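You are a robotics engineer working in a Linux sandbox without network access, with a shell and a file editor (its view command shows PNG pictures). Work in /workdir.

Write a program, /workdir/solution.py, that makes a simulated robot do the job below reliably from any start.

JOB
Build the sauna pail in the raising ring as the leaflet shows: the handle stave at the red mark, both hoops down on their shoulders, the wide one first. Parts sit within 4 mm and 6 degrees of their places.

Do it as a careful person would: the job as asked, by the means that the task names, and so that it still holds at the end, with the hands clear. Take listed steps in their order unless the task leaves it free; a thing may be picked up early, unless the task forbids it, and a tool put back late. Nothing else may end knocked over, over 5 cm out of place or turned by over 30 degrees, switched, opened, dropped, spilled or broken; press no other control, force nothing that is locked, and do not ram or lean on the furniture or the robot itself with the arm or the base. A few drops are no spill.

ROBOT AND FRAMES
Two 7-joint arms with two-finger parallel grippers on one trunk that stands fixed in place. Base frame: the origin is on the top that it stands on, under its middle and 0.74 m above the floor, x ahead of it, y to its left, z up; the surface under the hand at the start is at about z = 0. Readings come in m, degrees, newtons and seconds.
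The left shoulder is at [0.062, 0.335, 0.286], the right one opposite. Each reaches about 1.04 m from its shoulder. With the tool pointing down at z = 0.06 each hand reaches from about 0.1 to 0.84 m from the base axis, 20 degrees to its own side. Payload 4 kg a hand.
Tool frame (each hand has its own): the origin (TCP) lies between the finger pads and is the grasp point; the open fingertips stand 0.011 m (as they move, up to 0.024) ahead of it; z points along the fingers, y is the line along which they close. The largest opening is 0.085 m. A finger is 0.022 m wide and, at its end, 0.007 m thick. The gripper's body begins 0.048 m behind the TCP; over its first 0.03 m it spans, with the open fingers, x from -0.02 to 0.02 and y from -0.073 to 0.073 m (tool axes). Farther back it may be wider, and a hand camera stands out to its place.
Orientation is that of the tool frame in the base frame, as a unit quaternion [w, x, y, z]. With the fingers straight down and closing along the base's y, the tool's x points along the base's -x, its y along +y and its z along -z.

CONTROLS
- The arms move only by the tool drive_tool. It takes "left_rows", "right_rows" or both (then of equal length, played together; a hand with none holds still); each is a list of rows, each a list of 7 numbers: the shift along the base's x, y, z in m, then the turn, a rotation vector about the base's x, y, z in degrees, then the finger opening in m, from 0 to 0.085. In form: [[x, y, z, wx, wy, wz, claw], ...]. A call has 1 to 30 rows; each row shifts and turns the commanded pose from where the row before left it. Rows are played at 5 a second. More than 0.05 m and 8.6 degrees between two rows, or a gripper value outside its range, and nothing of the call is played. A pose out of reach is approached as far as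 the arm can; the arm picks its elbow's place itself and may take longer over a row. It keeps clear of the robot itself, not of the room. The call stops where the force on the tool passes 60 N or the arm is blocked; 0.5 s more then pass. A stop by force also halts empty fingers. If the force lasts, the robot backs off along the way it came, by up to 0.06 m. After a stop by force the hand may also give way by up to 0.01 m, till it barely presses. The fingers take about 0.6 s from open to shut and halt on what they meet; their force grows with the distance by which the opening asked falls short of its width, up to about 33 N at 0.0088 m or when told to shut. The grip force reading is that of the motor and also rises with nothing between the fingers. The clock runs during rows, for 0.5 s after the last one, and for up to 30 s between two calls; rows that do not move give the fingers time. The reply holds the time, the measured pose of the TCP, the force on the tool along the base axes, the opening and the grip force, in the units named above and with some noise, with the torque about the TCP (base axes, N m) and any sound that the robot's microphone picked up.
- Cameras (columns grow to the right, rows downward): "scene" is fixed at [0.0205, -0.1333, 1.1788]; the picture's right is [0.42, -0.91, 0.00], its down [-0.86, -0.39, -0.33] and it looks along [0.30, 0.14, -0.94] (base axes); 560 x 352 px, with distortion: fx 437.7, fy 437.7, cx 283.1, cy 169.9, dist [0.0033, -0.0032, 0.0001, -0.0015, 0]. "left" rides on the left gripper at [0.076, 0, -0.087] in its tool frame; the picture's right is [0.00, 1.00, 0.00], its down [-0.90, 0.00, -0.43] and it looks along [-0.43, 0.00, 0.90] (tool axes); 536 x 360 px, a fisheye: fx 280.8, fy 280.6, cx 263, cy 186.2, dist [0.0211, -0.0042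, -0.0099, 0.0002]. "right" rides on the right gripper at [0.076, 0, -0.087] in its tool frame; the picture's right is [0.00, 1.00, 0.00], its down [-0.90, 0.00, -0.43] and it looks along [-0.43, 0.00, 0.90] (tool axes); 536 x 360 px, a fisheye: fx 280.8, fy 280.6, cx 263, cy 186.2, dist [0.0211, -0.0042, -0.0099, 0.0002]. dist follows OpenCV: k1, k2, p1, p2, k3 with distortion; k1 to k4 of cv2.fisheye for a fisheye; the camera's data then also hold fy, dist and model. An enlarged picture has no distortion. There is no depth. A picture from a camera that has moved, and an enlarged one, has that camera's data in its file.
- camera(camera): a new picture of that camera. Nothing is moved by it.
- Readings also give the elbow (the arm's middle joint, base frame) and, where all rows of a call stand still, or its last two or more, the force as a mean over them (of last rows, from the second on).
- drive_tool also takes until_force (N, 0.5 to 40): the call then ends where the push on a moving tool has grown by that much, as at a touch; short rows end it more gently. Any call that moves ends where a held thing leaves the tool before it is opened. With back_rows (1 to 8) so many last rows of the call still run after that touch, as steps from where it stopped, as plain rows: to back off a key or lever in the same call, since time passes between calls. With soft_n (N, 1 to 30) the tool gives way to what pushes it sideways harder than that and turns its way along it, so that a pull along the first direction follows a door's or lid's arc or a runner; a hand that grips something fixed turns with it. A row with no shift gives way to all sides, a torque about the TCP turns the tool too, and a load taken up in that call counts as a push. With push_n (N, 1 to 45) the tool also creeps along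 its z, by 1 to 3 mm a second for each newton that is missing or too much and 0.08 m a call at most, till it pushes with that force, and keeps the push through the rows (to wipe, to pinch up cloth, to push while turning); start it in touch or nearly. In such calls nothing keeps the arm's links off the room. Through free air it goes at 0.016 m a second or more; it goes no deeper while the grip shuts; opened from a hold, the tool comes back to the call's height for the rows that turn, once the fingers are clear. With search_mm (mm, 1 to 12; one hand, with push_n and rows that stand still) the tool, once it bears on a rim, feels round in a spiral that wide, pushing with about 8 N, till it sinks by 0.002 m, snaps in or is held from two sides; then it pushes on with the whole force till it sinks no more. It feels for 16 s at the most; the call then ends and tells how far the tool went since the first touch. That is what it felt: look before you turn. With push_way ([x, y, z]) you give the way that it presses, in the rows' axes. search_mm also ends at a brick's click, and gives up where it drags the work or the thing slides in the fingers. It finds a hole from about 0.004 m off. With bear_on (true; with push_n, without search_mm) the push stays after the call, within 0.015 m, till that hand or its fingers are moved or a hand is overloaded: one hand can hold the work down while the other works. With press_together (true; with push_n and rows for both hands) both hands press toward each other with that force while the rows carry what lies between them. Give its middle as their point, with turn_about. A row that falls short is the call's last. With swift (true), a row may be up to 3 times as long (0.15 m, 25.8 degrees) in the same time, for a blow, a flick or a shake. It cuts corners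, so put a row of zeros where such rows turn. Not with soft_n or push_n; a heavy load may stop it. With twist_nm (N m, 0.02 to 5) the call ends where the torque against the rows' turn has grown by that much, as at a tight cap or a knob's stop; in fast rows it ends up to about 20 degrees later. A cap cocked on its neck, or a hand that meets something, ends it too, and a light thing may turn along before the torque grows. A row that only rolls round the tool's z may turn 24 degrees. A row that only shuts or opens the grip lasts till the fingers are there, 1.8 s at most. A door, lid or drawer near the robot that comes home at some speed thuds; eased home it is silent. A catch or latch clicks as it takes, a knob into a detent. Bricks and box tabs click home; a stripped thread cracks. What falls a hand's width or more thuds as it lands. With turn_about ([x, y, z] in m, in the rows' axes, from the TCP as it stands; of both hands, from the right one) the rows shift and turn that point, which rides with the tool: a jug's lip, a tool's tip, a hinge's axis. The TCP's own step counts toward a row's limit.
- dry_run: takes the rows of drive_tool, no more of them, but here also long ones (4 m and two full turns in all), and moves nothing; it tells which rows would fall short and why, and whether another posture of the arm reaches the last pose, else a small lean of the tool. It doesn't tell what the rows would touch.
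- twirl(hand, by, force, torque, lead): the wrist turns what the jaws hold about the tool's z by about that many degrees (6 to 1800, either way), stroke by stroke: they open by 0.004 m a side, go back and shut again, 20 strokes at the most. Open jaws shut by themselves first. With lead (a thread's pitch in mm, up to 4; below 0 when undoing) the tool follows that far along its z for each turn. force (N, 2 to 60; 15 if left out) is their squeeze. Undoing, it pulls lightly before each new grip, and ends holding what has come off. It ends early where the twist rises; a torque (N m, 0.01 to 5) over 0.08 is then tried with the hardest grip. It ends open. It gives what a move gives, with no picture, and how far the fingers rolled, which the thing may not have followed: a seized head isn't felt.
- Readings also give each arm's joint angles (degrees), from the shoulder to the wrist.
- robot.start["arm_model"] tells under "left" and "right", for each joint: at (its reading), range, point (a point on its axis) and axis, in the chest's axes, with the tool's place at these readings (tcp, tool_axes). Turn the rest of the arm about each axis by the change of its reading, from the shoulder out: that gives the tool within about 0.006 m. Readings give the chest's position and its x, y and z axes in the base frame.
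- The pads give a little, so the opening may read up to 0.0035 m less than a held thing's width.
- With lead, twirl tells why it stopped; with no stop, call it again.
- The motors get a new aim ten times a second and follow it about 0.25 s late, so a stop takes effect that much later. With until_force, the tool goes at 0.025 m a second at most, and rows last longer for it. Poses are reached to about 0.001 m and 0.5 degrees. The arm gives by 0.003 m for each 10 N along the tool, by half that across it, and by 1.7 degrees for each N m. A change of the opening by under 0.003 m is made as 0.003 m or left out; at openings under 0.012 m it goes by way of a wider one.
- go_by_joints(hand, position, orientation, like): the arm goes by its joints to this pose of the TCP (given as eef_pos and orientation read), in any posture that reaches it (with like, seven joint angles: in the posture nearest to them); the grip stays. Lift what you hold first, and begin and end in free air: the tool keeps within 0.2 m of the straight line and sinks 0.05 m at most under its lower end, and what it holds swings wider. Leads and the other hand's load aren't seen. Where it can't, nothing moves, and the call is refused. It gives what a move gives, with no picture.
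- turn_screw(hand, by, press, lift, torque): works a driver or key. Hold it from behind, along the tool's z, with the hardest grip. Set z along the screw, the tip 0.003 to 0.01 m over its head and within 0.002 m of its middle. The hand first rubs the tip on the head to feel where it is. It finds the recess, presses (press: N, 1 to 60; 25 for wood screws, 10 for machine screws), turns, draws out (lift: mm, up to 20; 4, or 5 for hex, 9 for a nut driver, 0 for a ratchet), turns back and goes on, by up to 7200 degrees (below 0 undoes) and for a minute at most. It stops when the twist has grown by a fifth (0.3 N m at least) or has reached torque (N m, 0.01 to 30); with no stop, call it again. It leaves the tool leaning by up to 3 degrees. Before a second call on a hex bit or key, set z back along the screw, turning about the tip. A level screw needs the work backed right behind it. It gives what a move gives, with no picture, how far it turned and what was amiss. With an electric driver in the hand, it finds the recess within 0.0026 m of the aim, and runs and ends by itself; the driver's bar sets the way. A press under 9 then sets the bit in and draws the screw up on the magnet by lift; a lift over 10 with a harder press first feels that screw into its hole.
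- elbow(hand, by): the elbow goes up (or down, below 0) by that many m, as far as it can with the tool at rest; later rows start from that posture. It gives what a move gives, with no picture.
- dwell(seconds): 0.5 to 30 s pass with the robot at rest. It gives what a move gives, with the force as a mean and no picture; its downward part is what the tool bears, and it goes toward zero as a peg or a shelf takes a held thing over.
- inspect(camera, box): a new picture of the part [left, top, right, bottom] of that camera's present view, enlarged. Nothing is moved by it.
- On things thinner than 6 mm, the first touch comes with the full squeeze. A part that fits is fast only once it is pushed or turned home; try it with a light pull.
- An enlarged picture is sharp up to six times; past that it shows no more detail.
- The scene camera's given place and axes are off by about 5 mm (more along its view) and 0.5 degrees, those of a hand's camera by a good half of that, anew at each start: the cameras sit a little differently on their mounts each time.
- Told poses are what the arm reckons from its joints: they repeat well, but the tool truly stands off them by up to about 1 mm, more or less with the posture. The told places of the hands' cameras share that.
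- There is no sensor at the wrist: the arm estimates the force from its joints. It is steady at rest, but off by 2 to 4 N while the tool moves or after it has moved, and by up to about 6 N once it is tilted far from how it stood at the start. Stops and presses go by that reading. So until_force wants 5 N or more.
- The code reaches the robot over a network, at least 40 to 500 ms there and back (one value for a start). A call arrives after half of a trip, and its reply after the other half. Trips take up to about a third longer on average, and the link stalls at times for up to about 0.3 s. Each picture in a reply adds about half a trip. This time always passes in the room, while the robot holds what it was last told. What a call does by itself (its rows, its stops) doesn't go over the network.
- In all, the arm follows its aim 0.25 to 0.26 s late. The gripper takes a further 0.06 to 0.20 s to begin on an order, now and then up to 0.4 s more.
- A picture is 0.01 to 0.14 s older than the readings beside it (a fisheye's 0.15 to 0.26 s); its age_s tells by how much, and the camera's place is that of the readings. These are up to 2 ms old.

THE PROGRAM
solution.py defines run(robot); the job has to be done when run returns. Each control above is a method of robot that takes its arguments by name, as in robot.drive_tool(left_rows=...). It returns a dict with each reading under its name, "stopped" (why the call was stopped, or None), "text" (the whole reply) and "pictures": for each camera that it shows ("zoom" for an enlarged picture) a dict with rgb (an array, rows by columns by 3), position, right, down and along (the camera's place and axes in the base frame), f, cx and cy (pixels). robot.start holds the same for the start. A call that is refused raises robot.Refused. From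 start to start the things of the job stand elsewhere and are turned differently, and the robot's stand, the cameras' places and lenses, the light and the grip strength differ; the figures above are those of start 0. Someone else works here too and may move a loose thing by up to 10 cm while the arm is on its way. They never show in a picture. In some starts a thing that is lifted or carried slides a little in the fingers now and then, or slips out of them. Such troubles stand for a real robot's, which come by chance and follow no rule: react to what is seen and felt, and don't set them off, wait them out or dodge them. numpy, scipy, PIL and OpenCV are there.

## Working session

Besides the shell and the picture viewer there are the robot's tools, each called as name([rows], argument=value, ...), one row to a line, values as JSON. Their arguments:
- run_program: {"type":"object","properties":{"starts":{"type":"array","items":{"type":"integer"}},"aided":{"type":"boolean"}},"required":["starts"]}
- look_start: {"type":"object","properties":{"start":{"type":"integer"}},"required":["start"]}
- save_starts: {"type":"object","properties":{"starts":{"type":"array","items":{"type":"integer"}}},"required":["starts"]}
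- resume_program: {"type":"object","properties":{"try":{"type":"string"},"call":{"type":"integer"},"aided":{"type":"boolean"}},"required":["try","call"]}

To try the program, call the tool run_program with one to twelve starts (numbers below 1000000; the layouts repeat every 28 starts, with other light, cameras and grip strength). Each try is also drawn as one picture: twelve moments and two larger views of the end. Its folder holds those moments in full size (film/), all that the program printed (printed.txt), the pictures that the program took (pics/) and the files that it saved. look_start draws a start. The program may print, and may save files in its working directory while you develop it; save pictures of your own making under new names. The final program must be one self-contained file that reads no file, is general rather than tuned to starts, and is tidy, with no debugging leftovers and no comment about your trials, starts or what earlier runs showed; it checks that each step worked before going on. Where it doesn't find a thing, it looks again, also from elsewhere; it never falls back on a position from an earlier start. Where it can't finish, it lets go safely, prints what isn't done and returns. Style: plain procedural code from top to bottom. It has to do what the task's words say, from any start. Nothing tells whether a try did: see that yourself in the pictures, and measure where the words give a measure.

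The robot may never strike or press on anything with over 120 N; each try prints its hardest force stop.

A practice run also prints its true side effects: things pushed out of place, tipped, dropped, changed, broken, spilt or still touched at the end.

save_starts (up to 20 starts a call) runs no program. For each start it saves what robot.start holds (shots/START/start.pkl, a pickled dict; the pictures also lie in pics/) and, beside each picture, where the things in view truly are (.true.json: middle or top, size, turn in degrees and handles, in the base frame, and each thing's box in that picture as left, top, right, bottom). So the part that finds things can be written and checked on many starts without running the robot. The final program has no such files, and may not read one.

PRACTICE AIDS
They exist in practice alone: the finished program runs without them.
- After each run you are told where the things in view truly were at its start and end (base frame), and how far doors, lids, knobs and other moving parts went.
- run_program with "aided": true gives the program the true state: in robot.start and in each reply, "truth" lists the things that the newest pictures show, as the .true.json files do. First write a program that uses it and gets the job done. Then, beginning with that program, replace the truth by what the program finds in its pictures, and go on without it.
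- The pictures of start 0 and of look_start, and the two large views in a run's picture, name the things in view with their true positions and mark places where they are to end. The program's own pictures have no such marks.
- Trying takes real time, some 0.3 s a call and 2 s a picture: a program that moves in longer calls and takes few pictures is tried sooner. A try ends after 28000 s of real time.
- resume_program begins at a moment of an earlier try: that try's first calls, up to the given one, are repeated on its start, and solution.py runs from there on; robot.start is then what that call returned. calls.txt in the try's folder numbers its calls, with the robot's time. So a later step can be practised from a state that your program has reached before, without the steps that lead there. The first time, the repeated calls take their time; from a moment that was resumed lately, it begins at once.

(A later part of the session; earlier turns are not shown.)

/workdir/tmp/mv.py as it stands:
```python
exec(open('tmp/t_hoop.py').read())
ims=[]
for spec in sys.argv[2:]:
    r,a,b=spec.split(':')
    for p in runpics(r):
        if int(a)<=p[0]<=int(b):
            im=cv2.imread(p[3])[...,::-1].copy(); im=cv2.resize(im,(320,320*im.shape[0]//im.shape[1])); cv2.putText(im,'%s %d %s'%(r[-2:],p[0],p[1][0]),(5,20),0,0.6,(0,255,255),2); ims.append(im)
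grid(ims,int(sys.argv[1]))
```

run_program(starts=[112,113,114,115,116,117,118,119,120,122,124,125], aided=true)

```text
start 112: the program ran to its end; ended at 2730 s after 770 calls; force stops 0; side effects: none; picture: runs/015_start112/film.png
truly, at the start (base frame, m): handle stave middle [0.209, 0.355, 0.005], turned 124.0 degrees; pail stave middle [0.335, 0.296, 0.066], turned 90.0 degrees; pail stave middle [0.335, 0.25, 0.066], turned 90.0 degrees; pail stave middle [0.335, 0.204, 0.066], turned 90.0 degrees; pail stave middle [0.453, 0.126, 0.007], turned 80.0 degrees; pail stave middle [0.42, 0.076, 0.007], turned -11.0 degrees; pail stave middle [0.43, -0.219, 0.007], turned 34.0 degrees; pail stave middle [0.335, -0.301, 0.066], turned -90.0 degrees; pail stave middle [0.423, -0.349, 0.007], turned -12.0 degrees; pail stave middle [0.427, -0.383, 0.019], turned -143.0 degrees; pail stave middle [0.38, -0.502, 0.007], turned -66.0 degrees; wide hoop middle [0.516, 0.27, 0.011], turned 8.0 degrees; narrow hoop middle [0.563, -0.423, 0.007], turned 91.0 degrees; leaflet middle [0.649, -0.06, 0.133], turned -90.0 degrees
truly, at the end (base frame, m): handle stave middle [0.386, -0.061, 0.106], turned -1.0 degrees; pail stave middle [0.348, 0.001, 0.07], turned 66.0 degrees; pail stave middle [0.311, 0.007, 0.07], turned 98.0 degrees; pail stave middle [0.277, -0.009, 0.07], turned 130.0 degrees; pail stave middle [0.275, -0.11, 0.07], turned -131.0 degrees; pail stave middle [0.377, -0.024, 0.07], turned 32.0 degrees; pail stave middle [0.255, -0.077, 0.069], turned -165.0 degrees; pail stave middle [0.256, -0.04, 0.07], turned 163.0 degrees; pail stave middle [0.376, -0.097, 0.07], turned -33.0 degrees; pail stave middle [0.31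, -0.126, 0.07], turned -98.0 degrees; pail stave middle [0.347, -0.121, 0.07], turned -66.0 degrees; wide hoop middle [0.319, -0.06, 0.053], turned -32.0 degrees; narrow hoop middle [0.32, -0.06, 0.103], turned -82.0 degrees
Setback: injected drop
Setback: the right hand did not lift its part
Setback: the left arm was stopped: stopped (left hand): the held thing left the tool; the commanded pose is now the measured one
Setback: the right hand did not lift its part
Setback: injected drop
The pail is built.
seated 11 hoops 2 setbacks 0 clock 2729.8 calls 770

start 113: the program ran to its end; ended at 3056 s after 1443 calls; force stops 0; side effects: none; picture: runs/015_start113/film.png
truly, at the start (base frame, m): handle stave middle [0.318, 0.658, 0.005], turned 15.0 degrees; pail stave middle [0.235, 0.546, 0.066], turned 90.0 degrees; pail stave middle [0.235, 0.5, 0.066], turned 90.0 degrees; pail stave middle [0.235, 0.454, 0.066], turned 90.0 degrees; pail stave middle [0.192, 0.406, 0.028], turned 177.0 degrees; pail stave middle [0.375, 0.218, 0.006], turned 96.0 degrees; pail stave middle [0.245, 0.054, 0.007], turned -23.0 degrees; pail stave middle [0.323, 0.036, 0.007], turned 175.0 degrees; pail stave middle [0.324, -0.046, 0.007], turned -163.0 degrees; pail stave middle [0.235, -0.143, 0.066], turned -90.0 degrees; pail stave middle [0.235, -0.189, 0.066], turned -90.0 degrees; wide hoop middle [0.388, 0.508, 0.011], turned 93.0 degrees; narrow hoop middle [0.441, -0.144, 0.007], turned 162.0 degrees; leaflet middle [0.525, 0.194, 0.133], turned -86.0 degrees
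truly, at the end (base frame, m): handle stave middle [0.286, 0.189, 0.106], turned 0.0 degrees; pail stave middle [0.211, 0.257, 0.07], turned 97.0 degrees; pail stave middle [0.176, 0.241, 0.07], turned 131.0 degrees; pail stave middle [0.155, 0.208, 0.07], turned 164.0 degrees; pail stave middle [0.192, 0.406, 0.028], turned 177.0 degrees; pail stave middle [0.249, 0.251, 0.07], turned 65.0 degrees; pail stave middle [0.277, 0.226, 0.07], turned 33.0 degrees; pail stave middle [0.226, 0.164, 0.04], turned -98.0 degrees; pail stave middle [0.324, -0.046, 0.007], turned -163.0 degrees; pail stave middle [0.176, 0.139, 0.07], turned -131.0 degrees; wide hoop middle [0.388, 0.508, 0.011], turned 93.0 degrees; narrow hoop middle [0.441, -0.144, 0.007], turned 162.0 degrees
Setback: injected drop
from _iterencode_dict(o, _current_indent_level)
    yield from chunks
    yield from chunks
    yield buf + _floatstr(value)
                ~~~~~~~~~^^^^^^^
RecursionError: maximum recursion depth exceeded

seated 8 hoops 0 setbacks 0 clock 3055.8 calls 1443

start 114: the program ran to its end; ended at 1346 s after 387 calls; force stops 0; side effects: none; picture: runs/015_start114/film.png
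truly, at the start (base frame, m): handle stave middle [0.37, 0.655, 0.005], turned 59.0 degrees; pail stave middle [0.38, 0.552, 0.027], turned 0.0 degrees; pail stave middle [0.335, 0.45, 0.066], turned 90.0 degrees; pail stave middle [0.25, 0.412, 0.007], turned 17.0 degrees; pail stave middle [0.272, 0.325, 0.007], turned 123.0 degrees; pail stave middle [0.335, 0.312, 0.066], turned 90.0 degrees; pail stave middle [0.266, -0.004, 0.007], turned 142.0 degrees; pail stave middle [0.171, 0.008, 0.006], turned -110.0 degrees; pail stave middle [0.263, -0.065, 0.013], turned -91.0 degrees; pail stave middle [0.241, -0.266, 0.007], turned 72.0 degrees; pail stave middle [0.141, -0.198, 0.007], turned 0.0 degrees; wide hoop middle [0.525, 0.475, 0.011], turned 101.0 degrees; narrow hoop middle [0.515, -0.229, 0.007], turned -165.0 degrees; leaflet middle [0.602, 0.128, 0.133], turned -88.0 degrees
truly, at the end (base frame, m): handle stave middle [0.384, 0.14, 0.106], turned 0.0 degrees; pail stave middle [0.38, 0.552, 0.027], turned 0.0 degrees; pail stave middle [0.348, 0.201, 0.07], turned 66.0 degrees; pail stave middle [0.25, 0.412, 0.007], turned 17.0 degrees; pail stave middle [0.311, 0.207, 0.07], turned 98.0 degrees; pail stave middle [0.376, 0.177, 0.07], turned 33.0 degrees; pail stave middle [0.256, 0.121, 0.07], turned -164.0 degrees; pail stave middle [0.276, 0.191, 0.07], turned 131.0 degrees; pail stave middle [0.256, 0.16, 0.07], turned 164.0 degrees; pail stave middle [0.241, -0.266, 0.007], turned 72.0 degrees; pail stave middle [0.327, 0.133, 0.04], turned -133.0 degrees; wide hoop middle [0.525, 0.475, 0.011], turned 101.0 degrees; narrow hoop middle [0.515, -0.229, 0.007], turned -165.0 degrees
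Setback: injected drop
Setback: no free way for the left arm
Setback: no free way for the left arm
Setback: no free way for the left arm
Setback: no free way for the left arm
Setback: no free way for the left arm
Setback: no free way for the left arm
Setback: no free way for the left arm
Setback: no free way for the left arm
Setback: no free way for the left arm
Setback: no free way for the left arm
Setback: no free way for the left arm
Setback: no free way for the left arm
Setback: no free way for the left arm
Setback: no free way for the left arm
Setback: no free way for the left arm
Setback: no free way for the left arm
Not in place: 6 of the staves, the wide hoop, the narrow hoop
seated 5 hoops 0 setbacks 16 clock 1346.2 calls 387

start 115: the program ran to its end; ended at 5206 s after 1427 calls; force stops 0; side effects: none; picture: runs/015_start115/film.png
truly, at the start (base frame, m): handle stave middle [0.471, 0.385, 0.007], turned 171.0 degrees; pail stave middle [0.412, 0.258, 0.006], turned 89.0 degrees; pail stave middle [0.266, 0.229, 0.007], turned -34.0 degrees; pail stave middle [0.335, 0.204, 0.066], turned 90.0 degrees; pail stave middle [0.451, 0.132, 0.007], turned -75.0 degrees; pail stave middle [0.318, 0.072, 0.007], turned 132.0 degrees; pail stave middle [0.232, -0.235, 0.007], turned -177.0 degrees; pail stave middle [0.335, -0.301, 0.066], turned -90.0 degrees; pail stave middle [0.335, -0.347, 0.066], turned -90.0 degrees; pail stave middle [0.335, -0.393, 0.066], turned -90.0 degrees; pail stave middle [0.151, -0.343, 0.007], turned 42.0 degrees; wide hoop middle [0.549, 0.255, 0.011], turned -174.0 degrees; narrow hoop middle [0.498, -0.383, 0.007], turned 166.0 degrees; leaflet middle [0.649, -0.06, 0.133], turned -90.0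 degrees
truly, at the end (base frame, m): handle stave middle [0.385, -0.06, 0.106], turned 0.0 degrees; pail stave middle [0.31, -0.127, 0.07], turned -98.0 degrees; pail stave middle [0.273, -0.109, 0.07], turned -134.0 degrees; pail stave middle [0.318, -0.054, 0.041], turned -53.0 degrees; pail stave middle [0.347, -0.121, 0.07], turned -65.0 degrees; pail stave middle [0.377, -0.023, 0.07], turned 32.0 degrees; pail stave middle [0.256, -0.039, 0.07], turned 162.0 degrees; pail stave middle [0.277, -0.008, 0.07], turned 129.0 degrees; pail stave middle [0.348, 0.001, 0.07], turned 65.0 degrees; pail stave middle [0.311, 0.007, 0.07], turned 97.0 degrees; pail stave middle [0.254, -0.076, 0.07], turned -166.0 degrees; wide hoop middle [0.549, 0.255, 0.011], turned -174.0 degrees; narrow hoop middle [0.498, -0.383, 0.007], turned 166.0 degrees; leaflet middle [0.649, -0.06, 0.133], turned -90.0 degrees
Setback: injected drop
Setback: no stave for the next place is to be seen
Setback: no stave for the next place is to be seen
Setback: no stave for the next place is to be seen
Setback: no stave for the next place is to be seen
Setback: no stave for the next place is to be seen
Setback: no stave for the next place is to be seen
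Setback: no stave for the next place is to be seen
Setback: no stave for the next place is to be seen
Setback: no stave for the next place is to be seen
Setback: no stave for the next place is to be seen
Setback: a stave is not where it was seen
Setback: no stave for the next place is to be seen
Setback: no stave for the next place is to be seen
Setback: no stave for the next place is to be seen
Setback: a stave can be neither taken nor slid out
seated 9 hoops 0 setbacks 2 clock 5205.8 calls 1427

start 116: the program ran to its end; ended at 4519 s after 1167 calls; force stops 0; side effects: none; picture: runs/015_start116/film.png
truly, at the start (base frame, m): handle stave middle [0.316, 0.587, 0.005], turned 40.0 degrees; pail stave middle [0.272, 0.483, 0.007], turned 58.0 degrees; pail stave middle [0.352, 0.425, 0.042], turned 0.0 degrees; pail stave middle [0.251, 0.378, 0.007], turned 78.0 degrees; pail stave middle [0.335, 0.358, 0.066], turned 90.0 degrees; pail stave middle [0.301, 0.281, 0.017], turned -103.0 degrees; pail stave middle [0.225, -0.02, 0.007], turned 179.0 degrees; pail stave middle [0.335, -0.101, 0.066], turned -90.0 degrees; pail stave middle [0.335, -0.147, 0.066], turned -90.0 degrees; pail stave middle [0.128, -0.179, 0.007], turned 77.0 degrees; pail stave middle [0.342, -0.313, 0.007], turned -81.0 degrees; wide hoop middle [0.481, 0.44, 0.011], turned -90.0 degrees; narrow hoop middle [0.53, -0.24, 0.007], turned -114.0 degrees; leaflet middle [0.602, 0.126, 0.133], turned -82.0 degrees
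truly, at the end (base frame, m): handle stave middle [0.384, 0.14, 0.106], turned 0.0 degrees; pail stave middle [0.348, 0.079, 0.07], turned -66.0 degrees; pail stave middle [0.256, 0.122, 0.07], turned -164.0 degrees; pail stave middle [0.376, 0.104, 0.07], turned -31.0 degrees; pail stave middle [0.311, 0.204, 0.07], turned 98.0 degrees; pail stave middle [0.376, 0.177, 0.07], turned 32.0 degrees; pail stave middle [0.255, 0.16, 0.07], turned 164.0 degrees; pail stave middle [0.275, 0.191, 0.07], turned 131.0 degrees; pail stave middle [0.348, 0.202, 0.07], turned 66.0 degrees; pail stave middle [0.31, 0.076, 0.07], turned -98.0 degrees; pail stave middle [0.275, 0.09, 0.07], turned -131.0 degrees; wide hoop middle [0.321, 0.141, 0.053], turned -19.0 degrees; narrow hoop middle [0.339, 0.14, 0.11], turned -32.0 degrees
Setback: injected drop
Setback: no stave for the next place is to be seen
Setback: no stave for the next place is to be seen
Setback: a stave is not where it was seen
Setback: no stave for the next place is to be seen
Setback: a stave is not where it was seen
Setback: no stave for the next place is to be seen
Setback: no stave for the next place is to be seen
Setback: no stave for the next place is to be seen
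Setback: no stave for the next place is to be seen
Setback: a stave is not where it was seen
Setback: no stave for the next place is to be seen
Setback: the left hand met something on its way: stopped in row 7 (left hand): the force on the tool changed by as much as was asked; the commanded pose now lies on the row's line, as far along as the tool got
Setback: injected drop
Setback: the next hoop is neither on the table nor on the pail
Setback: the next hoop is neither on the table nor on the pail
Setback: the next hoop is neither on the table nor on the pail
Setback: the next hoop is neither on the table nor on the pail
Setback: the next hoop is neither on the table nor on the pail
Setback: the next hoop is neither on the table nor on the pail
Setback: a hoop is not where it was seen
Setback: the next hoop is neither on the table nor on the pail
Setback: the next hoop is neither on the table nor on the pail
Setback: the next hoop is neither on the table nor on the pail
Setback: the next hoop is neither on the table nor on the pail
Setback: the next hoop is neither on the table nor on the pail
Setback: a hoop is not where it was seen
Setback: the next hoop is neither on the table nor on the pail
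Setback: the next hoop is neither on the table nor on the pail
Not in place: the narrow hoop
seated 11 hoops 1 setbacks 16 clock 4518.8 calls 1167

start 117: the program ran to its end; ended at 2620 s after 778 calls; force stops 0; side effects: none; picture: runs/015_start117/film.png
truly, at the start (base frame, m): handle stave middle [0.299, 0.393, 0.005], turned -156.0 degrees; pail stave middle [0.085, 0.176, 0.006], turned 4.0 degrees; pail stave middle [0.356, 0.144, 0.006], turned -79.0 degrees; pail stave middle [0.223, 0.168, 0.023], turned -179.0 degrees; pail stave middle [0.191, 0.081, 0.007], turned 66.0 degrees; pail stave middle [0.246, -0.006, 0.034], turned 98.0 degrees; pail stave middle [0.408, -0.233, 0.007], turned 107.0 degrees; pail stave middle [0.263, -0.296, 0.032], turned -147.0 degrees; pail stave middle [0.285, -0.397, 0.066], turned -90.0 degrees; pail stave middle [0.228, -0.434, 0.007], turned -136.0 degrees; pail stave middle [0.378, -0.555, 0.007], turned 49.0 degrees; wide hoop middle [0.451, 0.22, 0.011], turned -113.0 degrees; narrow hoop middle [0.438, -0.418, 0.007], turned -96.0 degrees; leaflet middle [0.599, -0.11, 0.133], turned -90.0 degrees
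truly, at the end (base frame, m): handle stave middle [0.336, -0.111, 0.106], turned -1.0 degrees; pail stave middle [0.226, -0.16, 0.07], turned -131.0 degrees; pail stave middle [0.205, -0.129, 0.07], turned -163.0 degrees; pail stave middle [0.207, -0.091, 0.07], turned 164.0 degrees; pail stave middle [0.259, -0.176, 0.07], turned -99.0 degrees; pail stave middle [0.326, -0.073, 0.07], turned 33.0 degrees; pail stave middle [0.26, -0.044, 0.07], turned 98.0 degrees; pail stave middle [0.226, -0.058, 0.07], turned 131.0 degrees; pail stave middle [0.298, -0.049, 0.07], turned 66.0 degrees; pail stave middle [0.326, -0.147, 0.07], turned -34.0 degrees; pail stave middle [0.297, -0.172, 0.07], turned -67.0 degrees; wide hoop middle [0.269, -0.11, 0.053], turned -108.0 degrees; narrow hoop middle [0.27, -0.109, 0.103], turned -24.0 degrees
Setback: injected drop
Setback: injected drop
Setback: a hoop is not where it was seen
Setback: the next hoop is neither on the table nor on the pail
Setback: the next hoop is neither on the table nor on the pail
The pail is built.
seated 11 hoops 2 setbacks 0 clock 2619.6 calls 778

start 118: the program ran to its end; ended at 4194 s after 1118 calls; force stops 0; side effects: none; picture: runs/015_start118/film.png
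truly, at the start (base frame, m): handle stave middle [0.428, 0.215, 0.005], turned 54.0 degrees; pail stave middle [0.123, 0.176, 0.007], turned -149.0 degrees; pail stave middle [0.335, 0.15, 0.066], turned 90.0 degrees; pail stave middle [0.335, 0.104, 0.066], turned 90.0 degrees; pail stave middle [0.294, 0.03, 0.029], turned -2.0 degrees; pail stave middle [0.469, 0.046, 0.007], turned 65.0 degrees; pail stave middle [0.335, -0.313, 0.007], turned 144.0 degrees; pail stave middle [0.255, -0.347, 0.015], turned -141.0 degrees; pail stave middle [0.335, -0.447, 0.066], turned -90.0 degrees; pail stave middle [0.256, -0.524, 0.007], turned 34.0 degrees; pail stave middle [0.177, -0.566, 0.006], turned -38.0 degrees; wide hoop middle [0.535, 0.154, 0.011], turned -94.0 degrees; narrow hoop middle [0.517, -0.492, 0.007], turned -6.0 degrees; leaflet middle [0.639, -0.165, 0.133], turned -89.0 degrees
truly, at the end (base frame, m): handle stave middle [0.384, -0.16, 0.106], turned 0.0 degrees; pail stave middle [0.311, -0.224, 0.07], turned -98.0 degrees; pail stave middle [0.348, -0.098, 0.07], turned 66.0 degrees; pail stave middle [0.311, -0.096, 0.07], turned 98.0 degrees; pail stave middle [0.275, -0.109, 0.07], turned 130.0 degrees; pail stave middle [0.276, -0.21, 0.07], turned -131.0 degrees; pail stave middle [0.255, -0.141, 0.07], turned 164.0 degrees; pail stave middle [0.256, -0.178, 0.07], turned -164.0 degrees; pail stave middle [0.376, -0.123, 0.07], turned 32.0 degrees; pail stave middle [0.376, -0.196, 0.07], turned -32.0 degrees; pail stave middle [0.349, -0.222, 0.07], turned -65.0 degrees; wide hoop middle [0.321, -0.159, 0.053], turned -160.0 degrees; narrow hoop middle [0.339, -0.161, 0.109], turned -35.0 degrees
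Setback: injected drop
Setback: the right hand did not lift its part
Setback: the right arm was stopped: stopped (right hand): the held thing left the tool; the commanded pose is now the measured one
Setback: the left hand did not lift its part
Setback: the left hand did not lift its part
Setback: injected drop
Setback: the next hoop is neither on the table nor on the pail
Setback: the next hoop is neither on the table nor on the pail
Setback: the next hoop is neither on the table nor on the pail
Setback: the next hoop is neither on the table nor on the pail
Setback: the next hoop is neither on the table nor on the pail
Setback: the next hoop is neither on the table nor on the pail
Setback: the next hoop is neither on the table nor on the pail
Setback: the next hoop is neither on the table nor on the pail
Setback: the next hoop is neither on the table nor on the pail
Setback: a hoop is not where it was seen
Setback: the next hoop is neither on the table nor on the pail
Setback: the next hoop is neither on the table nor on the pail
Setback: the next hoop is neither on the table nor on the pail
Setback: the next hoop is neither on the table nor on the pail
Setback: the next hoop is neither on the table nor on the pail
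Not in place: the narrow hoop
seated 11 hoops 1 setbacks 16 clock 4194.2 calls 1118

start 119: the program ran to its end; ended at 3117 s after 855 calls; force stops 0; side effects: none; picture: runs/015_start119/film.png
truly, at the start (base frame, m): handle stave middle [0.322, 0.412, 0.005], turned 120.0 degrees; pail stave middle [0.311, 0.354, 0.032], turned 179.0 degrees; pail stave middle [0.262, 0.273, 0.007], turned 111.0 degrees; pail stave middle [0.335, 0.204, 0.066], turned 90.0 degrees; pail stave middle [0.272, 0.164, 0.007], turned -143.0 degrees; pail stave middle [0.469, 0.01, 0.007], turned -136.0 degrees; pail stave middle [0.421, -0.218, 0.007], turned -140.0 degrees; pail stave middle [0.335, -0.301, 0.066], turned -90.0 degrees; pail stave middle [0.335, -0.347, 0.066], turned -90.0 degrees; pail stave middle [0.265, -0.382, 0.007], turned -62.0 degrees; pail stave middle [0.239, -0.515, 0.007], turned 148.0 degrees; wide hoop middle [0.548, 0.313, 0.011], turned 127.0 degrees; narrow hoop middle [0.518, -0.392, 0.007], turned -75.0 degrees; leaflet middle [0.642, -0.057, 0.133], turned -91.0 degrees
truly, at the end (base frame, m): handle stave middle [0.386, -0.06, 0.106], turned 0.0 degrees; pail stave middle [0.256, -0.04, 0.07], turned 164.0 degrees; pail stave middle [0.31, -0.126, 0.07], turned -98.0 degrees; pail stave middle [0.276, -0.009, 0.07], turned 131.0 degrees; pail stave middle [0.257, -0.078, 0.07], turned -164.0 degrees; pail stave middle [0.376, -0.024, 0.07], turned 33.0 degrees; pail stave middle [0.276, -0.111, 0.07], turned -131.0 degrees; pail stave middle [0.311, 0.007, 0.07], turned 99.0 degrees; pail stave middle [0.348, 0.001, 0.07], turned 65.0 degrees; pail stave middle [0.347, -0.121, 0.07], turned -65.0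 degrees; pail stave middle [0.376, -0.096, 0.07], turned -33.0 degrees; wide hoop middle [0.32, -0.06, 0.053], turned -128.0 degrees; narrow hoop middle [0.319, -0.06, 0.103], turned -9.0 degrees
Setback: injected drop
Setback: injected drop
Setback: the next hoop is neither on the table nor on the pail
Setback: the next hoop is neither on the table nor on the pail
Setback: the next hoop is neither on the table nor on the pail
Setback: the right hand did not lift its part
The pail is built.
seated 11 hoops 2 setbacks 0 clock 3117.3 calls 855

start 120: the program ran to its end; ended at 867 s after 214 calls; force stops 0; side effects: none; picture: runs/015_start120/film.png
truly, at the start (base frame, m): handle stave middle [0.214, 0.379, 0.005], turned 75.0 degrees; pail stave middle [0.285, 0.346, 0.066], turned 90.0 degrees; pail stave middle [0.285, 0.3, 0.066], turned 90.0 degrees; pail stave middle [0.191, 0.245, 0.007], turned 88.0 degrees; pail stave middle [0.285, 0.208, 0.066], turned 90.0 degrees; pail stave middle [0.202, 0.185, 0.007], turned -165.0 degrees; pail stave middle [0.192, -0.147, 0.006], turned -52.0 degrees; pail stave middle [0.191, -0.262, 0.007], turned 157.0 degrees; pail stave middle [0.203, -0.269, 0.017], turned -67.0 degrees; pail stave middle [0.187, -0.382, 0.007], turned -14.0 degrees; pail stave middle [0.428, -0.464, 0.007], turned 172.0 degrees; wide hoop middle [0.448, 0.329, 0.011], turned -89.0 degrees; narrow hoop middle [0.404, -0.259, 0.007], turned -96.0 degrees; leaflet middle [0.599, -0.01, 0.133], turned -90.0 degrees
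truly, at the end (base frame, m): handle stave middle [0.214, 0.379, 0.005], turned 75.0 degrees; pail stave middle [0.39, 0.039, 0.006], turned -65.0 degrees; pail stave middle [0.391, 0.161, 0.006], turned -59.0 degrees; pail stave middle [0.191, 0.245, 0.007], turned 88.0 degrees; pail stave middle [0.285, 0.208, 0.066], turned 90.0 degrees; pail stave middle [0.168, 0.11, 0.007], turned 21.0 degrees; pail stave middle [0.192, -0.147, 0.006], turned -52.0 degrees; pail stave middle [0.191, -0.262, 0.007], turned 157.0 degrees; pail stave middle [0.203, -0.269, 0.017], turned -67.0 degrees; pail stave middle [0.187, -0.382, 0.007], turned -14.0 degrees; pail stave middle [0.428, -0.464, 0.007], turned 172.0 degrees; wide hoop middle [0.448, 0.329, 0.011], turned -89.0 degrees; narrow hoop middle [0.404, -0.259, 0.007], turned -96.0 degrees
Setback: the left hand did not get hold of the stave's top
Not in place: 11 of the staves, the wide hoop, the narrow hoop
seated 0 hoops 0 setbacks 16 clock 866.7 calls 214

start 122: the program ran to its end; ended at 4179 s after 1029 calls; force stops 0; side effects: none; picture: runs/015_start122/film.png
truly, at the start (base frame, m): handle stave middle [0.177, 0.381, 0.005], turned 40.0 degrees; pail stave middle [0.335, 0.396, 0.066], turned 90.0 degrees; pail stave middle [0.335, 0.35, 0.066], turned 90.0 degrees; pail stave middle [0.254, 0.254, 0.02], turned 172.0 degrees; pail stave middle [0.287, 0.184, 0.023], turned 130.0 degrees; pail stave middle [0.205, 0.189, 0.006], turned -60.0 degrees; pail stave middle [0.455, -0.114, 0.007], turned 93.0 degrees; pail stave middle [0.266, -0.226, 0.007], turned 83.0 degrees; pail stave middle [0.335, -0.247, 0.066], turned -90.0 degrees; pail stave middle [0.335,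 -0.293, 0.066], turned -90.0 degrees; pail stave middle [0.224, -0.334, 0.007], turned -126.0 degrees; wide hoop middle [0.51, 0.363, 0.011], turned -105.0 degrees; narrow hoop middle [0.495, -0.343, 0.007], turned -34.0 degrees; leaflet middle [0.638, 0.032, 0.133], turned -88.0 degrees
truly, at the end (base frame, m): handle stave middle [0.384, 0.04, 0.106], turned 0.0 degrees; pail stave middle [0.311, 0.104, 0.07], turned 98.0 degrees; pail stave middle [0.276, 0.09, 0.07], turned 131.0 degrees; pail stave middle [0.348, -0.022, 0.07], turned -65.0 degrees; pail stave middle [0.376, 0.003, 0.07], turned -32.0 degrees; pail stave middle [0.256, 0.058, 0.07], turned 164.0 degrees; pail stave middle [0.31, -0.024, 0.07], turned -98.0 degrees; pail stave middle [0.256, 0.021, 0.07], turned -164.0 degrees; pail stave middle [0.377, 0.076, 0.07], turned 31.0 degrees; pail stave middle [0.349, 0.101, 0.07], turned 66.0 degrees; pail stave middle [0.275, -0.011, 0.07], turned -131.0 degrees; wide hoop middle [0.321, 0.039, 0.053], turned -150.0 degrees; narrow hoop middle [0.34, 0.04, 0.11], turned 66.0 degrees
Setback: the left hand did not lift its part
Setback: the right hand did not lift its part
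Setback: injected drop
Setback: a stave is not where it was seen
Setback: injected drop
Setback: the next hoop is neither on the table nor on the pail
Setback: the next hoop is neither on the table nor on the pail
Setback: the next hoop is neither on the table nor on the pail
Setback: the next hoop is neither on the table nor on the pail
Setback: the next hoop is neither on the table nor on the pail
Setback: the next hoop is neither on the table nor on the pail
Setback: the next hoop is neither on the table nor on the pail
Setback: the next hoop is neither on the table nor on the pail
Setback: the next hoop is neither on the table nor on the pail
Setback: the next hoop is neither on the table nor on the pail
Setback: the next hoop is neither on the table nor on the pail
Setback: the next hoop is neither on the table nor on the pail
Setback: the next hoop is neither on the table nor on the pail
Setback: the next hoop is neither on the table nor on the pail
Setback: the next hoop is neither on the table nor on the pail
Not in place: the narrow hoop
seated 11 hoops 1 setbacks 16 clock 4179.2 calls 1029

start 124: the program ran to its end; ended at 3517 s after 925 calls; force stops 0; side effects: none; picture: runs/015_start124/film.png
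truly, at the start (base frame, m): handle stave middle [0.387, 0.638, 0.005], turned -165.0 degrees; pail stave middle [0.361, 0.568, 0.03], turned 88.0 degrees; pail stave middle [0.165, 0.432, 0.006], turned -90.0 degrees; pail stave middle [0.208, 0.286, 0.006], turned 176.0 degrees; pail stave middle [0.335, 0.358, 0.066], turned 90.0 degrees; pail stave middle [0.471, 0.282, 0.007], turned 26.0 degrees; pail stave middle [0.27, -0.007, 0.007], turned -13.0 degrees; pail stave middle [0.282, -0.135, 0.025], turned 175.0 degrees; pail stave middle [0.117, -0.124, 0.007], turned -91.0 degrees; pail stave middle [0.335, -0.193, 0.066], turned -90.0 degrees; pail stave middle [0.2, -0.298, 0.006], turned 38.0 degrees; wide hoop middle [0.527, 0.462, 0.011], turned -79.0 degrees; narrow hoop middle [0.517, -0.185, 0.007], turned -86.0 degrees; leaflet middle [0.649, 0.14, 0.133], turned -90.0 degrees
truly, at the end (base frame, m): handle stave middle [0.384, 0.14, 0.106], turned 0.0 degrees; pail stave middle [0.256, 0.122, 0.07], turned -164.0 degrees; pail stave middle [0.376, 0.104, 0.07], turned -32.0 degrees; pail stave middle [0.276, 0.191, 0.07], turned 131.0 degrees; pail stave middle [0.311, 0.204, 0.07], turned 98.0 degrees; pail stave middle [0.349, 0.078, 0.07], turned -66.0 degrees; pail stave middle [0.377, 0.177, 0.07], turned 32.0 degrees; pail stave middle [0.276, 0.09, 0.07], turned -130.0 degrees; pail stave middle [0.311, 0.076, 0.07], turned -98.0 degrees; pail stave middle [0.349, 0.202, 0.07], turned 66.0 degrees; pail stave middle [0.256, 0.159, 0.07], turned 164.0 degrees; wide hoop middle [0.321, 0.14, 0.054], turned -134.0 degrees; narrow hoop middle [0.339, 0.139, 0.109], turned -66.0 degrees
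Setback: injected drop
Setback: injected drop
Setback: the next hoop is neither on the table nor on the pail
Setback: the next hoop is neither on the table nor on the pail
Setback: the next hoop is neither on the table nor on the pail
Setback: the next hoop is neither on the table nor on the pail
Setback: a hoop is not where it was seen
Setback: a hoop is not where it was seen
Setback: the next hoop is neither on the table nor on the pail
Setback: the next hoop is neither on the table nor on the pail
Setback: the next hoop is neither on the table nor on the pail
Setback: the next hoop is neither on the table nor on the pail
Setback: the next hoop is neither on the table nor on the pail
Setback: the next hoop is neither on the table nor on the pail
Setback: the next hoop is neither on the table nor on the pail
Setback: the next hoop is neither on the table nor on the pail
Setback: the next hoop is neither on the table nor on the pail
Not in place: the narrow hoop
seated 11 hoops 1 setbacks 16 clock 3516.7 calls 925

start 125: the program ran to its end; ended at 5205 s after 1495 calls; force stops 0; side effects: none; picture: runs/015_start125/film.png
truly, at the start (base frame, m): handle stave middle [0.239, 0.559, 0.033], turned 176.0 degrees; pail stave middle [0.028, 0.483, 0.007], turned 45.0 degrees; pail stave middle [0.235, 0.5, 0.066], turned 90.0 degrees; pail stave middle [0.235, 0.454, 0.066], turned 90.0 degrees; pail stave middle [0.141, 0.44, 0.007], turned 178.0 degrees; pail stave middle [0.208, 0.317, 0.006], turned -173.0 degrees; pail stave middle [0.308, 0.016, 0.007], turned -86.0 degrees; pail stave middle [0.095, -0.057, 0.007], turned 140.0 degrees; pail stave middle [0.235, -0.097, 0.066], turned -90.0 degrees; pail stave middle [0.168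, -0.163, 0.007], turned -125.0 degrees; pail stave middle [0.359, -0.207, 0.006], turned -176.0 degrees; wide hoop middle [0.374, 0.537, 0.011], turned -82.0 degrees; narrow hoop middle [0.38, -0.11, 0.007], turned -90.0 degrees; leaflet middle [0.549, 0.19, 0.133], turned -90.0 degrees
truly, at the end (base frame, m): handle stave middle [0.284, 0.189, 0.106], turned 0.0 degrees; pail stave middle [0.155, 0.209, 0.07], turned 164.0 degrees; pail stave middle [0.155, 0.171, 0.07], turned -164.0 degrees; pail stave middle [0.277, 0.225, 0.07], turned 33.0 degrees; pail stave middle [0.177, 0.242, 0.07], turned 131.0 degrees; pail stave middle [0.248, 0.129, 0.07], turned -65.0 degrees; pail stave middle [0.211, 0.257, 0.07], turned 98.0 degrees; pail stave middle [0.175, 0.139, 0.07], turned -131.0 degrees; pail stave middle [0.248, 0.251, 0.07], turned 65.0 degrees; pail stave middle [0.211, 0.123, 0.07], turned -98.0 degrees; pail stave middle [0.239, 0.225, 0.092], turned -125.0 degrees; wide hoop middle [0.374, 0.537, 0.011], turned -82.0 degrees; narrow hoop middle [0.38, -0.11, 0.007], turned -90.0 degrees; gable middle [0.315, -0.675, 0.028], turned -90.0 degrees
Setback: the left arm was stopped: stopped (left hand): the held thing left the tool; the commanded pose is now the measured one
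Setback: injected drop
Setback: a stave is not where it was seen
Setback: a stave is not where it was seen
Setback: the left hand did not lift its part
Setback: a stave is not where it was seen
Setback: no stave for the next place is to be seen
Setback: a stave is not where it was seen
Setback: no stave for the next place is to be seen
Setback: no stave for the next place is to be seen
Setback: a stave is not where it was seen
Setback: a stave is not where it was seen
Setback: a stave is not where it was seen
Setback: a stave is not where it was seen
Setback: a stave is not where it was seen
Setback: no stave for the next place is to be seen
Setback: no stave for the next place is to be seen
Setback: a stave is not where it was seen
Setback: a stave is not where it was seen
Setback: no stave for the next place is to be seen
Setback: no stave for the next place is to be seen
Setback: a stave is not where it was seen
Setback: no stave for the next place is to be seen
Setback: no stave for the next place is to be seen
seated 10 hoops 0 setbacks 7 clock 5205.1 calls 1495
```

```bash
cd /workdir; grep -v "snap ->\|drive" runs/015_start120/log.txt | cut -c1-170 | head -90
```

```text
[   0    0.0] free_hands
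[   0    0.0] find_ring
[  21   76.0]   calibrate [pic,pic,pic,pic]
[  21   76.0]   calibrate -> 0.27 mm [ 0.27   -0.0098] (1.1s)
[  21   76.0] check_pail
[  21   76.0] survey
[  34  118.3]   calibrate [pic,pic,pic,pic]
[  34  118.3]   calibrate -> 0.31 mm [ 0.2698 -0.01  ] (1.9s)
[  34  118.3] survey -> 
      <handle [0.203 0.414 0.007] z-0.02> 0.55 truth handle stave [ 0. -1. -2.] tilt 95 (mine 91)
      <stave [ 0.203 -0.269  0.017] z0.07> 0.77 truth pail stave [ 0. -0.  0.] tilt 82 (mine 86)
      <stave [ 0.192 -0.147  0.007] z-0.01> 0.75 truth pail stave [ 0.  0. -1.] tilt 87 (mine 91)
      <stave [ 0.187 -0.382  0.007] z-0.02> 0.72 truth pail stave [-0.  0. -0.] tilt 95 (mine 91)
      <stave [ 0.19  -0.263  0.007] z-0.02> 0.70 truth pail stave [ 1.  1. -0.] tilt 95 (mine 91)
      <stave [ 0.428 -0.465  0.007] z-0.02> 0.66 truth pail stave [-0.  1. -0.] tilt 95 (mine 91)
      <stave [0.191 0.246 0.007] z-0.01> 0.61 truth pail stave [-0. -1. -0.] tilt 95 (mine 91)
      <stave [0.285 0.346 0.064] z1.00> 0.59 truth pail stave [-0. -0.  2.] tilt 0 (mine 3)
      <stave [0.285 0.301 0.064] z1.00> 0.58 truth pail stave [-0. -1.  2.] tilt 0 (mine 3)
      <stave [0.202 0.185 0.007] z-0.02> 0.55 truth pail stave [-0.  0. -0.] tilt 95 (mine 91)
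      <stave [0.285 0.208 0.064] z1.00> 0.52 truth pail stave [0. 0. 2.] tilt 0 (mine 3)
      <part [0.449 0.329 0.013] z1.00> 0.00 truth wide hoop [-1. -0. -2.] tilt 0 (mine 1)
      <part [ 0.404 -0.259  0.007] z1.00> 0.00 truth narrow hoop [ 0.  0. -0.] tilt 0 (mine 0)
      <part [0.277 0.281 0.   ] z1.00> 0.24 truth pail stave [ 8. 19. 66.] tilt 0 (mine 0)
      <part [ 0.285 -0.301 -0.   ] z1.00> 0.46 truth pail stave [-82.  32.  17.] tilt 82 (mine 0) (54.7s)
[  34  118.3] CHECKPOINT seated 0 hoops 0
[  34  118.3] next_stave -> [<stave [0.285 0.346 0.064] z1.00>,<plan left open 0.026 cost 2.1 direct>] (1.3s)
[  34  118.3] study left <stave [0.285 0.346 0.064] z1.00>
[  40  173.2] study -> <stave [0.285 0.346 0.064] z1.00> 0.67 truth pail stave [0. 0. 2.] tilt 0 (mine 3) (6.7s)
[  40  173.2] take <stave [0.285 0.346 0.064] z1.00> <plan left open 0.026 cost 1.8 direct> [pic,pic]
[  47  199.6] put_down left
[  53  221.9] free_hands
[  53  221.9] check_pail
[  53  221.9] survey
[  66  264.6] survey -> 
      <handle [0.203 0.415 0.007] z-0.01> 0.62 truth handle stave [ 0. -1. -2.] tilt 95 (mine 91)
      <handle [0.202 0.185 0.008] z-0.02> 0.59 truth pail stave [-21. -29.   0.] tilt 95 (mine 91)
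      <handle [ 0.19  -0.263  0.008] z-0.02> 0.59 truth pail stave [-21. -17.  10.] tilt 82 (mine 91)
      <stave [0.39  0.039 0.006] z-0.01> 0.79 truth pail stave [-0.  0. -0.] tilt 87 (mine 91)
      <stave [ 0.203 -0.269  0.017] z0.08> 0.76 truth pail stave [-0.  0. -0.] tilt 82 (mine 86)
      <stave [ 0.192 -0.147  0.007] z-0.01> 0.69 truth pail stave [ 0.  0. -1.] tilt 87 (mine 91)
      <stave [ 0.187 -0.382  0.007] z-0.02> 0.67 truth pail stave [-0.  0. -0.] tilt 95 (mine 91)
      <stave [0.285 0.301 0.064] z1.00> 0.64 truth pail stave [-0. -1.  2.] tilt 0 (mine 3)
      <stave [ 0.429 -0.465  0.007] z-0.02> 0.62 truth pail stave [-1.  1. -0.] tilt 95 (mine 91)
      <stave [0.285 0.208 0.063] z1.00> 0.61 truth pail stave [ 0. -0.  3.] tilt 0 (mine 3)
      <stave [0.189 0.247 0.007] z-0.00> 0.57 truth pail stave [ 2. -2. -0.] tilt 95 (mine 90)
      <part [0.448 0.328 0.012] z1.00> 0.00 truth wide hoop [-0.  1. -1.] tilt 0 (mine 1)
      <part [ 0.404 -0.259  0.008] z1.00> 0.00 truth narrow hoop [-0.  0. -1.] tilt 0 (mine 1)
      <part [ 0.285  0.281 -0.   ] z1.00> 0.32 truth pail stave [ 0. 19. 66.] tilt 0 (mine 0)
      <part [ 0.285 -0.301 -0.   ] z1.00> 0.46 truth pail stave [-82.  32.  17.] tilt 82 (mine 0) (42.0s)
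[  66  264.6] CHECKPOINT seated 0 hoops 0
[  66  264.6] next_stave -> [<handle [0.203 0.415 0.007] z-0.01>,<plan right open 0.051 cost 6.2 >] (2.9s)
[  66  264.6] study right <handle [0.203 0.415 0.007] z-0.01>
[  72  312.9] study -> <handle [0.202 0.413 0.007] z-0.02> 0.80 truth handle stave [ 1. -0. -2.] tilt 95 (mine 91) (5.6s)
[  72  312.9] CHECKPOINT seated 0 hoops 0
[  72  312.9] next_stave -> [<stave [0.285 0.301 0.064] z1.00>,<plan left open 0.026 cost 2.2 direct>] (1.1s)
[  72  312.9] study left <stave [0.285 0.301 0.064] z1.00>
[  79  340.9] study -> <stave [0.285 0.3   0.065] z1.00> 0.73 truth pail stave [-0. -0.  1.] tilt 0 (mine 3) (9.1s)
[  79  340.9] take <stave [0.285 0.3   0.065] z1.00> <plan left open 0.026 cost 1.7 direct> [pic,pic]
[  86  368.6] put_down left
[  93  391.8] free_hands
[  93  391.8] check_pail
[  93  391.8] survey
[ 106  431.9] survey -> 
      <handle [ 0.19  -0.262  0.008] z-0.02> 0.69 truth pail stave [-21. -18.  10.] tilt 82 (mine 91)
      <handle [0.203 0.415 0.007] z-0.02> 0.61 truth handle stave [ 0. -1. -2.] tilt 95 (mine 91)
      <handle [0.202 0.185 0.007] z-0.02> 0.55 truth pail stave [-21. -30.   0.] tilt 95 (mine 91)
      <stave [ 0.203 -0.269  0.017] z0.08> 0.76 truth pail stave [-0. -0.  0.] tilt 82 (mine 86)
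      <stave [0.39  0.039 0.007] z-0.02> 0.76 truth pail stave [ 0. -0. -1.] tilt 87 (mine 91)
      <stave [0.391 0.161 0.007] z-0.01> 0.75 truth pail stave [ 0. -0. -1.] tilt 87 (mine 91)
      <stave [ 0.192 -0.147  0.006] z-0.01> 0.65 truth pail stave [-0.  0. -0.] tilt 87 (mine 91)
      <stave [ 0.429 -0.465  0.007] z-0.02> 0.63 truth pail stave [-1.  1. -0.] tilt 95 (mine 91)
      <stave [ 0.187 -0.382  0.007] z-0.02> 0.63 truth pail stave [-0.  0. -0.] tilt 95 (mine 91)
      <stave [0.191 0.246 0.007] z-0.02> 0.60 truth pail stave [ 0. -1. -0.] tilt 95 (mine 91)
      <stave [0.285 0.209 0.063] z1.00> 0.58 truth pail stave [ 0. -1.  3.] tilt 0 (mine 4)
      <part [0.449 0.329 0.013] z1.00> 0.00 truth wide hoop [-1. -0. -2.] tilt 0 (mine 1)
      <part [ 0.404 -0.259  0.007] z1.00> 0.00 truth narrow hoop [-0. -0. -0.] tilt 0 (mine 0)
      <part [ 0.285  0.281 -0.   ] z1.00> 0.32 truth pail stave [  0. -73.  66.] tilt 0 (mine 0)
      <part [ 0.285 -0.301 -0.   ] z1.00> 0.46 truth pail stave [-82.  32.  17.] tilt 82 (mine 0) (45.7s)
[ 106  431.9] CHECKPOINT seated 0 hoops 0
[ 106  431.9] next_stave -> [<handle [0.203 0.415 0.007] z-0.02>,<plan right open 0.051 cost 5.6 >] (3.1s)
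[ 106  431.9] study right <handle [0.203 0.415 0.007] z-0.02>
[ 112  478.9] study -> <handle [0.203 0.414 0.007] z-0.02> 0.81 truth handle stave [ 1. -0. -2.] tilt 95 (mine 91) (6.0s)
[ 112  478.9] CHECKPOINT seated 0 hoops 0
[ 112  478.9] next_stave -> [<handle [0.202 0.185 0.007] z-0.02>,<plan right open 0.061 cost 4.0 >] (2.7s)
[ 112  478.9] study right <handle [0.202 0.185 0.007] z-0.02>
[ 116  498.0] study -> <handle [0.202 0.184 0.008] z-0.00> 0.62 truth pail stave [-21. -28.  -1.] tilt 95 (mine 90) (12.7s)
[ 116  498.0] take <handle [0.202 0.184 0.008] z-0.00> <plan right open 0.053 cost 4.8 > [pic,pic]
[ 126  542.2] hand_over right
[ 126  542.2]   plan_handover -> True (0.4s)
[ 132  554.3]   check_grip right [pic,pic] array
```

```bash
cd /workdir; grep -v "snap ->\|drive\|^      <" runs/015_start120/log.txt | cut -c1-170 | tail -n +48 | head -60; python3 tmp/mv.py 4 015_start120:68:72 015_start120:113:116 015_start120:200:214
```

```text
[ 137  568.0] free_hands
[ 138  569.2]   put_down right
[ 140  575.2]     REFUSED go_by_joints it found no way there; nothing moved
[ 141  575.2]     REFUSED go_by_joints it found no way there; nothing moved
[ 144  579.6]     REFUSED go_by_joints it found no way there; nothing moved
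[ 152  607.9] check_pail
[ 152  607.9] survey
[ 170  658.5] survey -> 
[ 170  658.5] CHECKPOINT seated 0 hoops 0
[ 170  658.5] next_stave -> [<handle [0.204 0.414 0.008] z-0.01>,<plan right open 0.045 cost 5.7 >] (2.7s)
[ 170  658.5] study right <handle [0.204 0.414 0.008] z-0.01>
[ 175  704.5] study -> <handle [0.203 0.414 0.007] z-0.02> 0.82 truth handle stave [ 1. -0. -2.] tilt 95 (mine 91) (5.7s)
[ 175  704.5] CHECKPOINT seated 0 hoops 0
[ 175  704.5] next_stave -> [<handle [0.203 0.414 0.007] z-0.02>,None] (0.0s)
[ 175  704.5] study left <handle [0.203 0.414 0.007] z-0.02>
[ 182  729.9] study -> <handle [0.203 0.414 0.007] z-0.02> 0.86 truth handle stave [ 0. -1. -2.] tilt 95 (mine 91) (11.6s)
[ 182  729.9] CHECKPOINT seated 0 hoops 0
[ 182  729.9] next_stave -> [<handle [0.203 0.414 0.007] z-0.02>,None] (0.0s)
[ 182  729.9] study left <handle [0.203 0.414 0.007] z-0.02>
[ 186  749.4] study -> <handle [0.203 0.414 0.008] z-0.02> 0.79 truth handle stave [ 1. -0. -2.] tilt 95 (mine 91) (8.6s)
[ 186  749.4] CHECKPOINT seated 0 hoops 0
[ 186  749.4] next_stave -> [<handle [0.203 0.414 0.008] z-0.02>,None] (0.0s)
[ 186  749.4] study left <handle [0.203 0.414 0.008] z-0.02>
[ 189  761.9] study -> <handle [0.203 0.414 0.007] z-0.02> 0.80 truth handle stave [ 1. -0. -2.] tilt 95 (mine 91) (8.8s)
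[ 189  761.9] CHECKPOINT seated 0 hoops 0
[ 189  761.9] next_stave -> [<handle [0.203 0.414 0.007] z-0.02>,None] (0.0s)
[ 189  761.9] study left <handle [0.203 0.414 0.007] z-0.02>
[ 192  774.5] study -> <handle [0.203 0.414 0.007] z-0.02> 0.80 truth handle stave [ 1. -0. -2.] tilt 95 (mine 91) (8.8s)
[ 192  774.5] CHECKPOINT seated 0 hoops 0
[ 192  774.5] next_stave -> [<handle [0.203 0.414 0.007] z-0.02>,None] (0.0s)
[ 192  774.5] study left <handle [0.203 0.414 0.007] z-0.02>
[ 195  787.2] study -> <handle [0.203 0.414 0.008] z-0.02> 0.81 truth handle stave [ 1. -0. -2.] tilt 95 (mine 91) (8.5s)
[ 195  787.2] CHECKPOINT seated 0 hoops 0
[ 195  787.2] next_stave -> [<handle [0.203 0.414 0.008] z-0.02>,None] (0.0s)
[ 195  787.2] study left <handle [0.203 0.414 0.008] z-0.02>
[ 199  801.0] study -> <handle [0.203 0.414 0.007] z-0.02> 0.79 truth handle stave [ 1. -0. -2.] tilt 95 (mine 91) (8.1s)
[ 199  801.0] CHECKPOINT seated 0 hoops 0
[ 199  801.0] next_stave -> [<handle [0.203 0.414 0.007] z-0.02>,None] (0.0s)
[ 199  801.0] study left <handle [0.203 0.414 0.007] z-0.02>
[ 203  814.0] study -> <handle [0.203 0.414 0.007] z-0.02> 0.80 truth handle stave [ 1. -0. -2.] tilt 95 (mine 91) (9.0s)
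[ 203  814.0] CHECKPOINT seated 0 hoops 0
[ 203  814.0] next_stave -> [<handle [0.203 0.414 0.007] z-0.02>,None] (0.0s)
[ 203  814.0] study left <handle [0.203 0.414 0.007] z-0.02>
[ 207  827.8] study -> <handle [0.203 0.414 0.007] z-0.02> 0.80 truth handle stave [ 1. -0. -2.] tilt 95 (mine 91) (9.0s)
[ 207  827.8] CHECKPOINT seated 0 hoops 0
[ 207  827.8] next_stave -> [<handle [0.203 0.414 0.007] z-0.02>,None] (0.0s)
[ 207  827.8] study left <handle [0.203 0.414 0.007] z-0.02>
[ 210  840.7] study -> <handle [0.203 0.414 0.007] z-0.02> 0.81 truth handle stave [ 1. -0. -2.] tilt 95 (mine 91) (9.5s)
[ 210  840.7] CHECKPOINT seated 0 hoops 0
[ 210  840.7] next_stave -> [<handle [0.203 0.414 0.007] z-0.02>,None] (0.0s)
[ 210  840.7] study left <handle [0.203 0.414 0.007] z-0.02>
[ 213  854.1] study -> <handle [0.203 0.414 0.007] z-0.02> 0.81 truth handle stave [ 1. -0. -2.] tilt 95 (mine 91) (9.0s)
[ 213  854.1] free_hands
```

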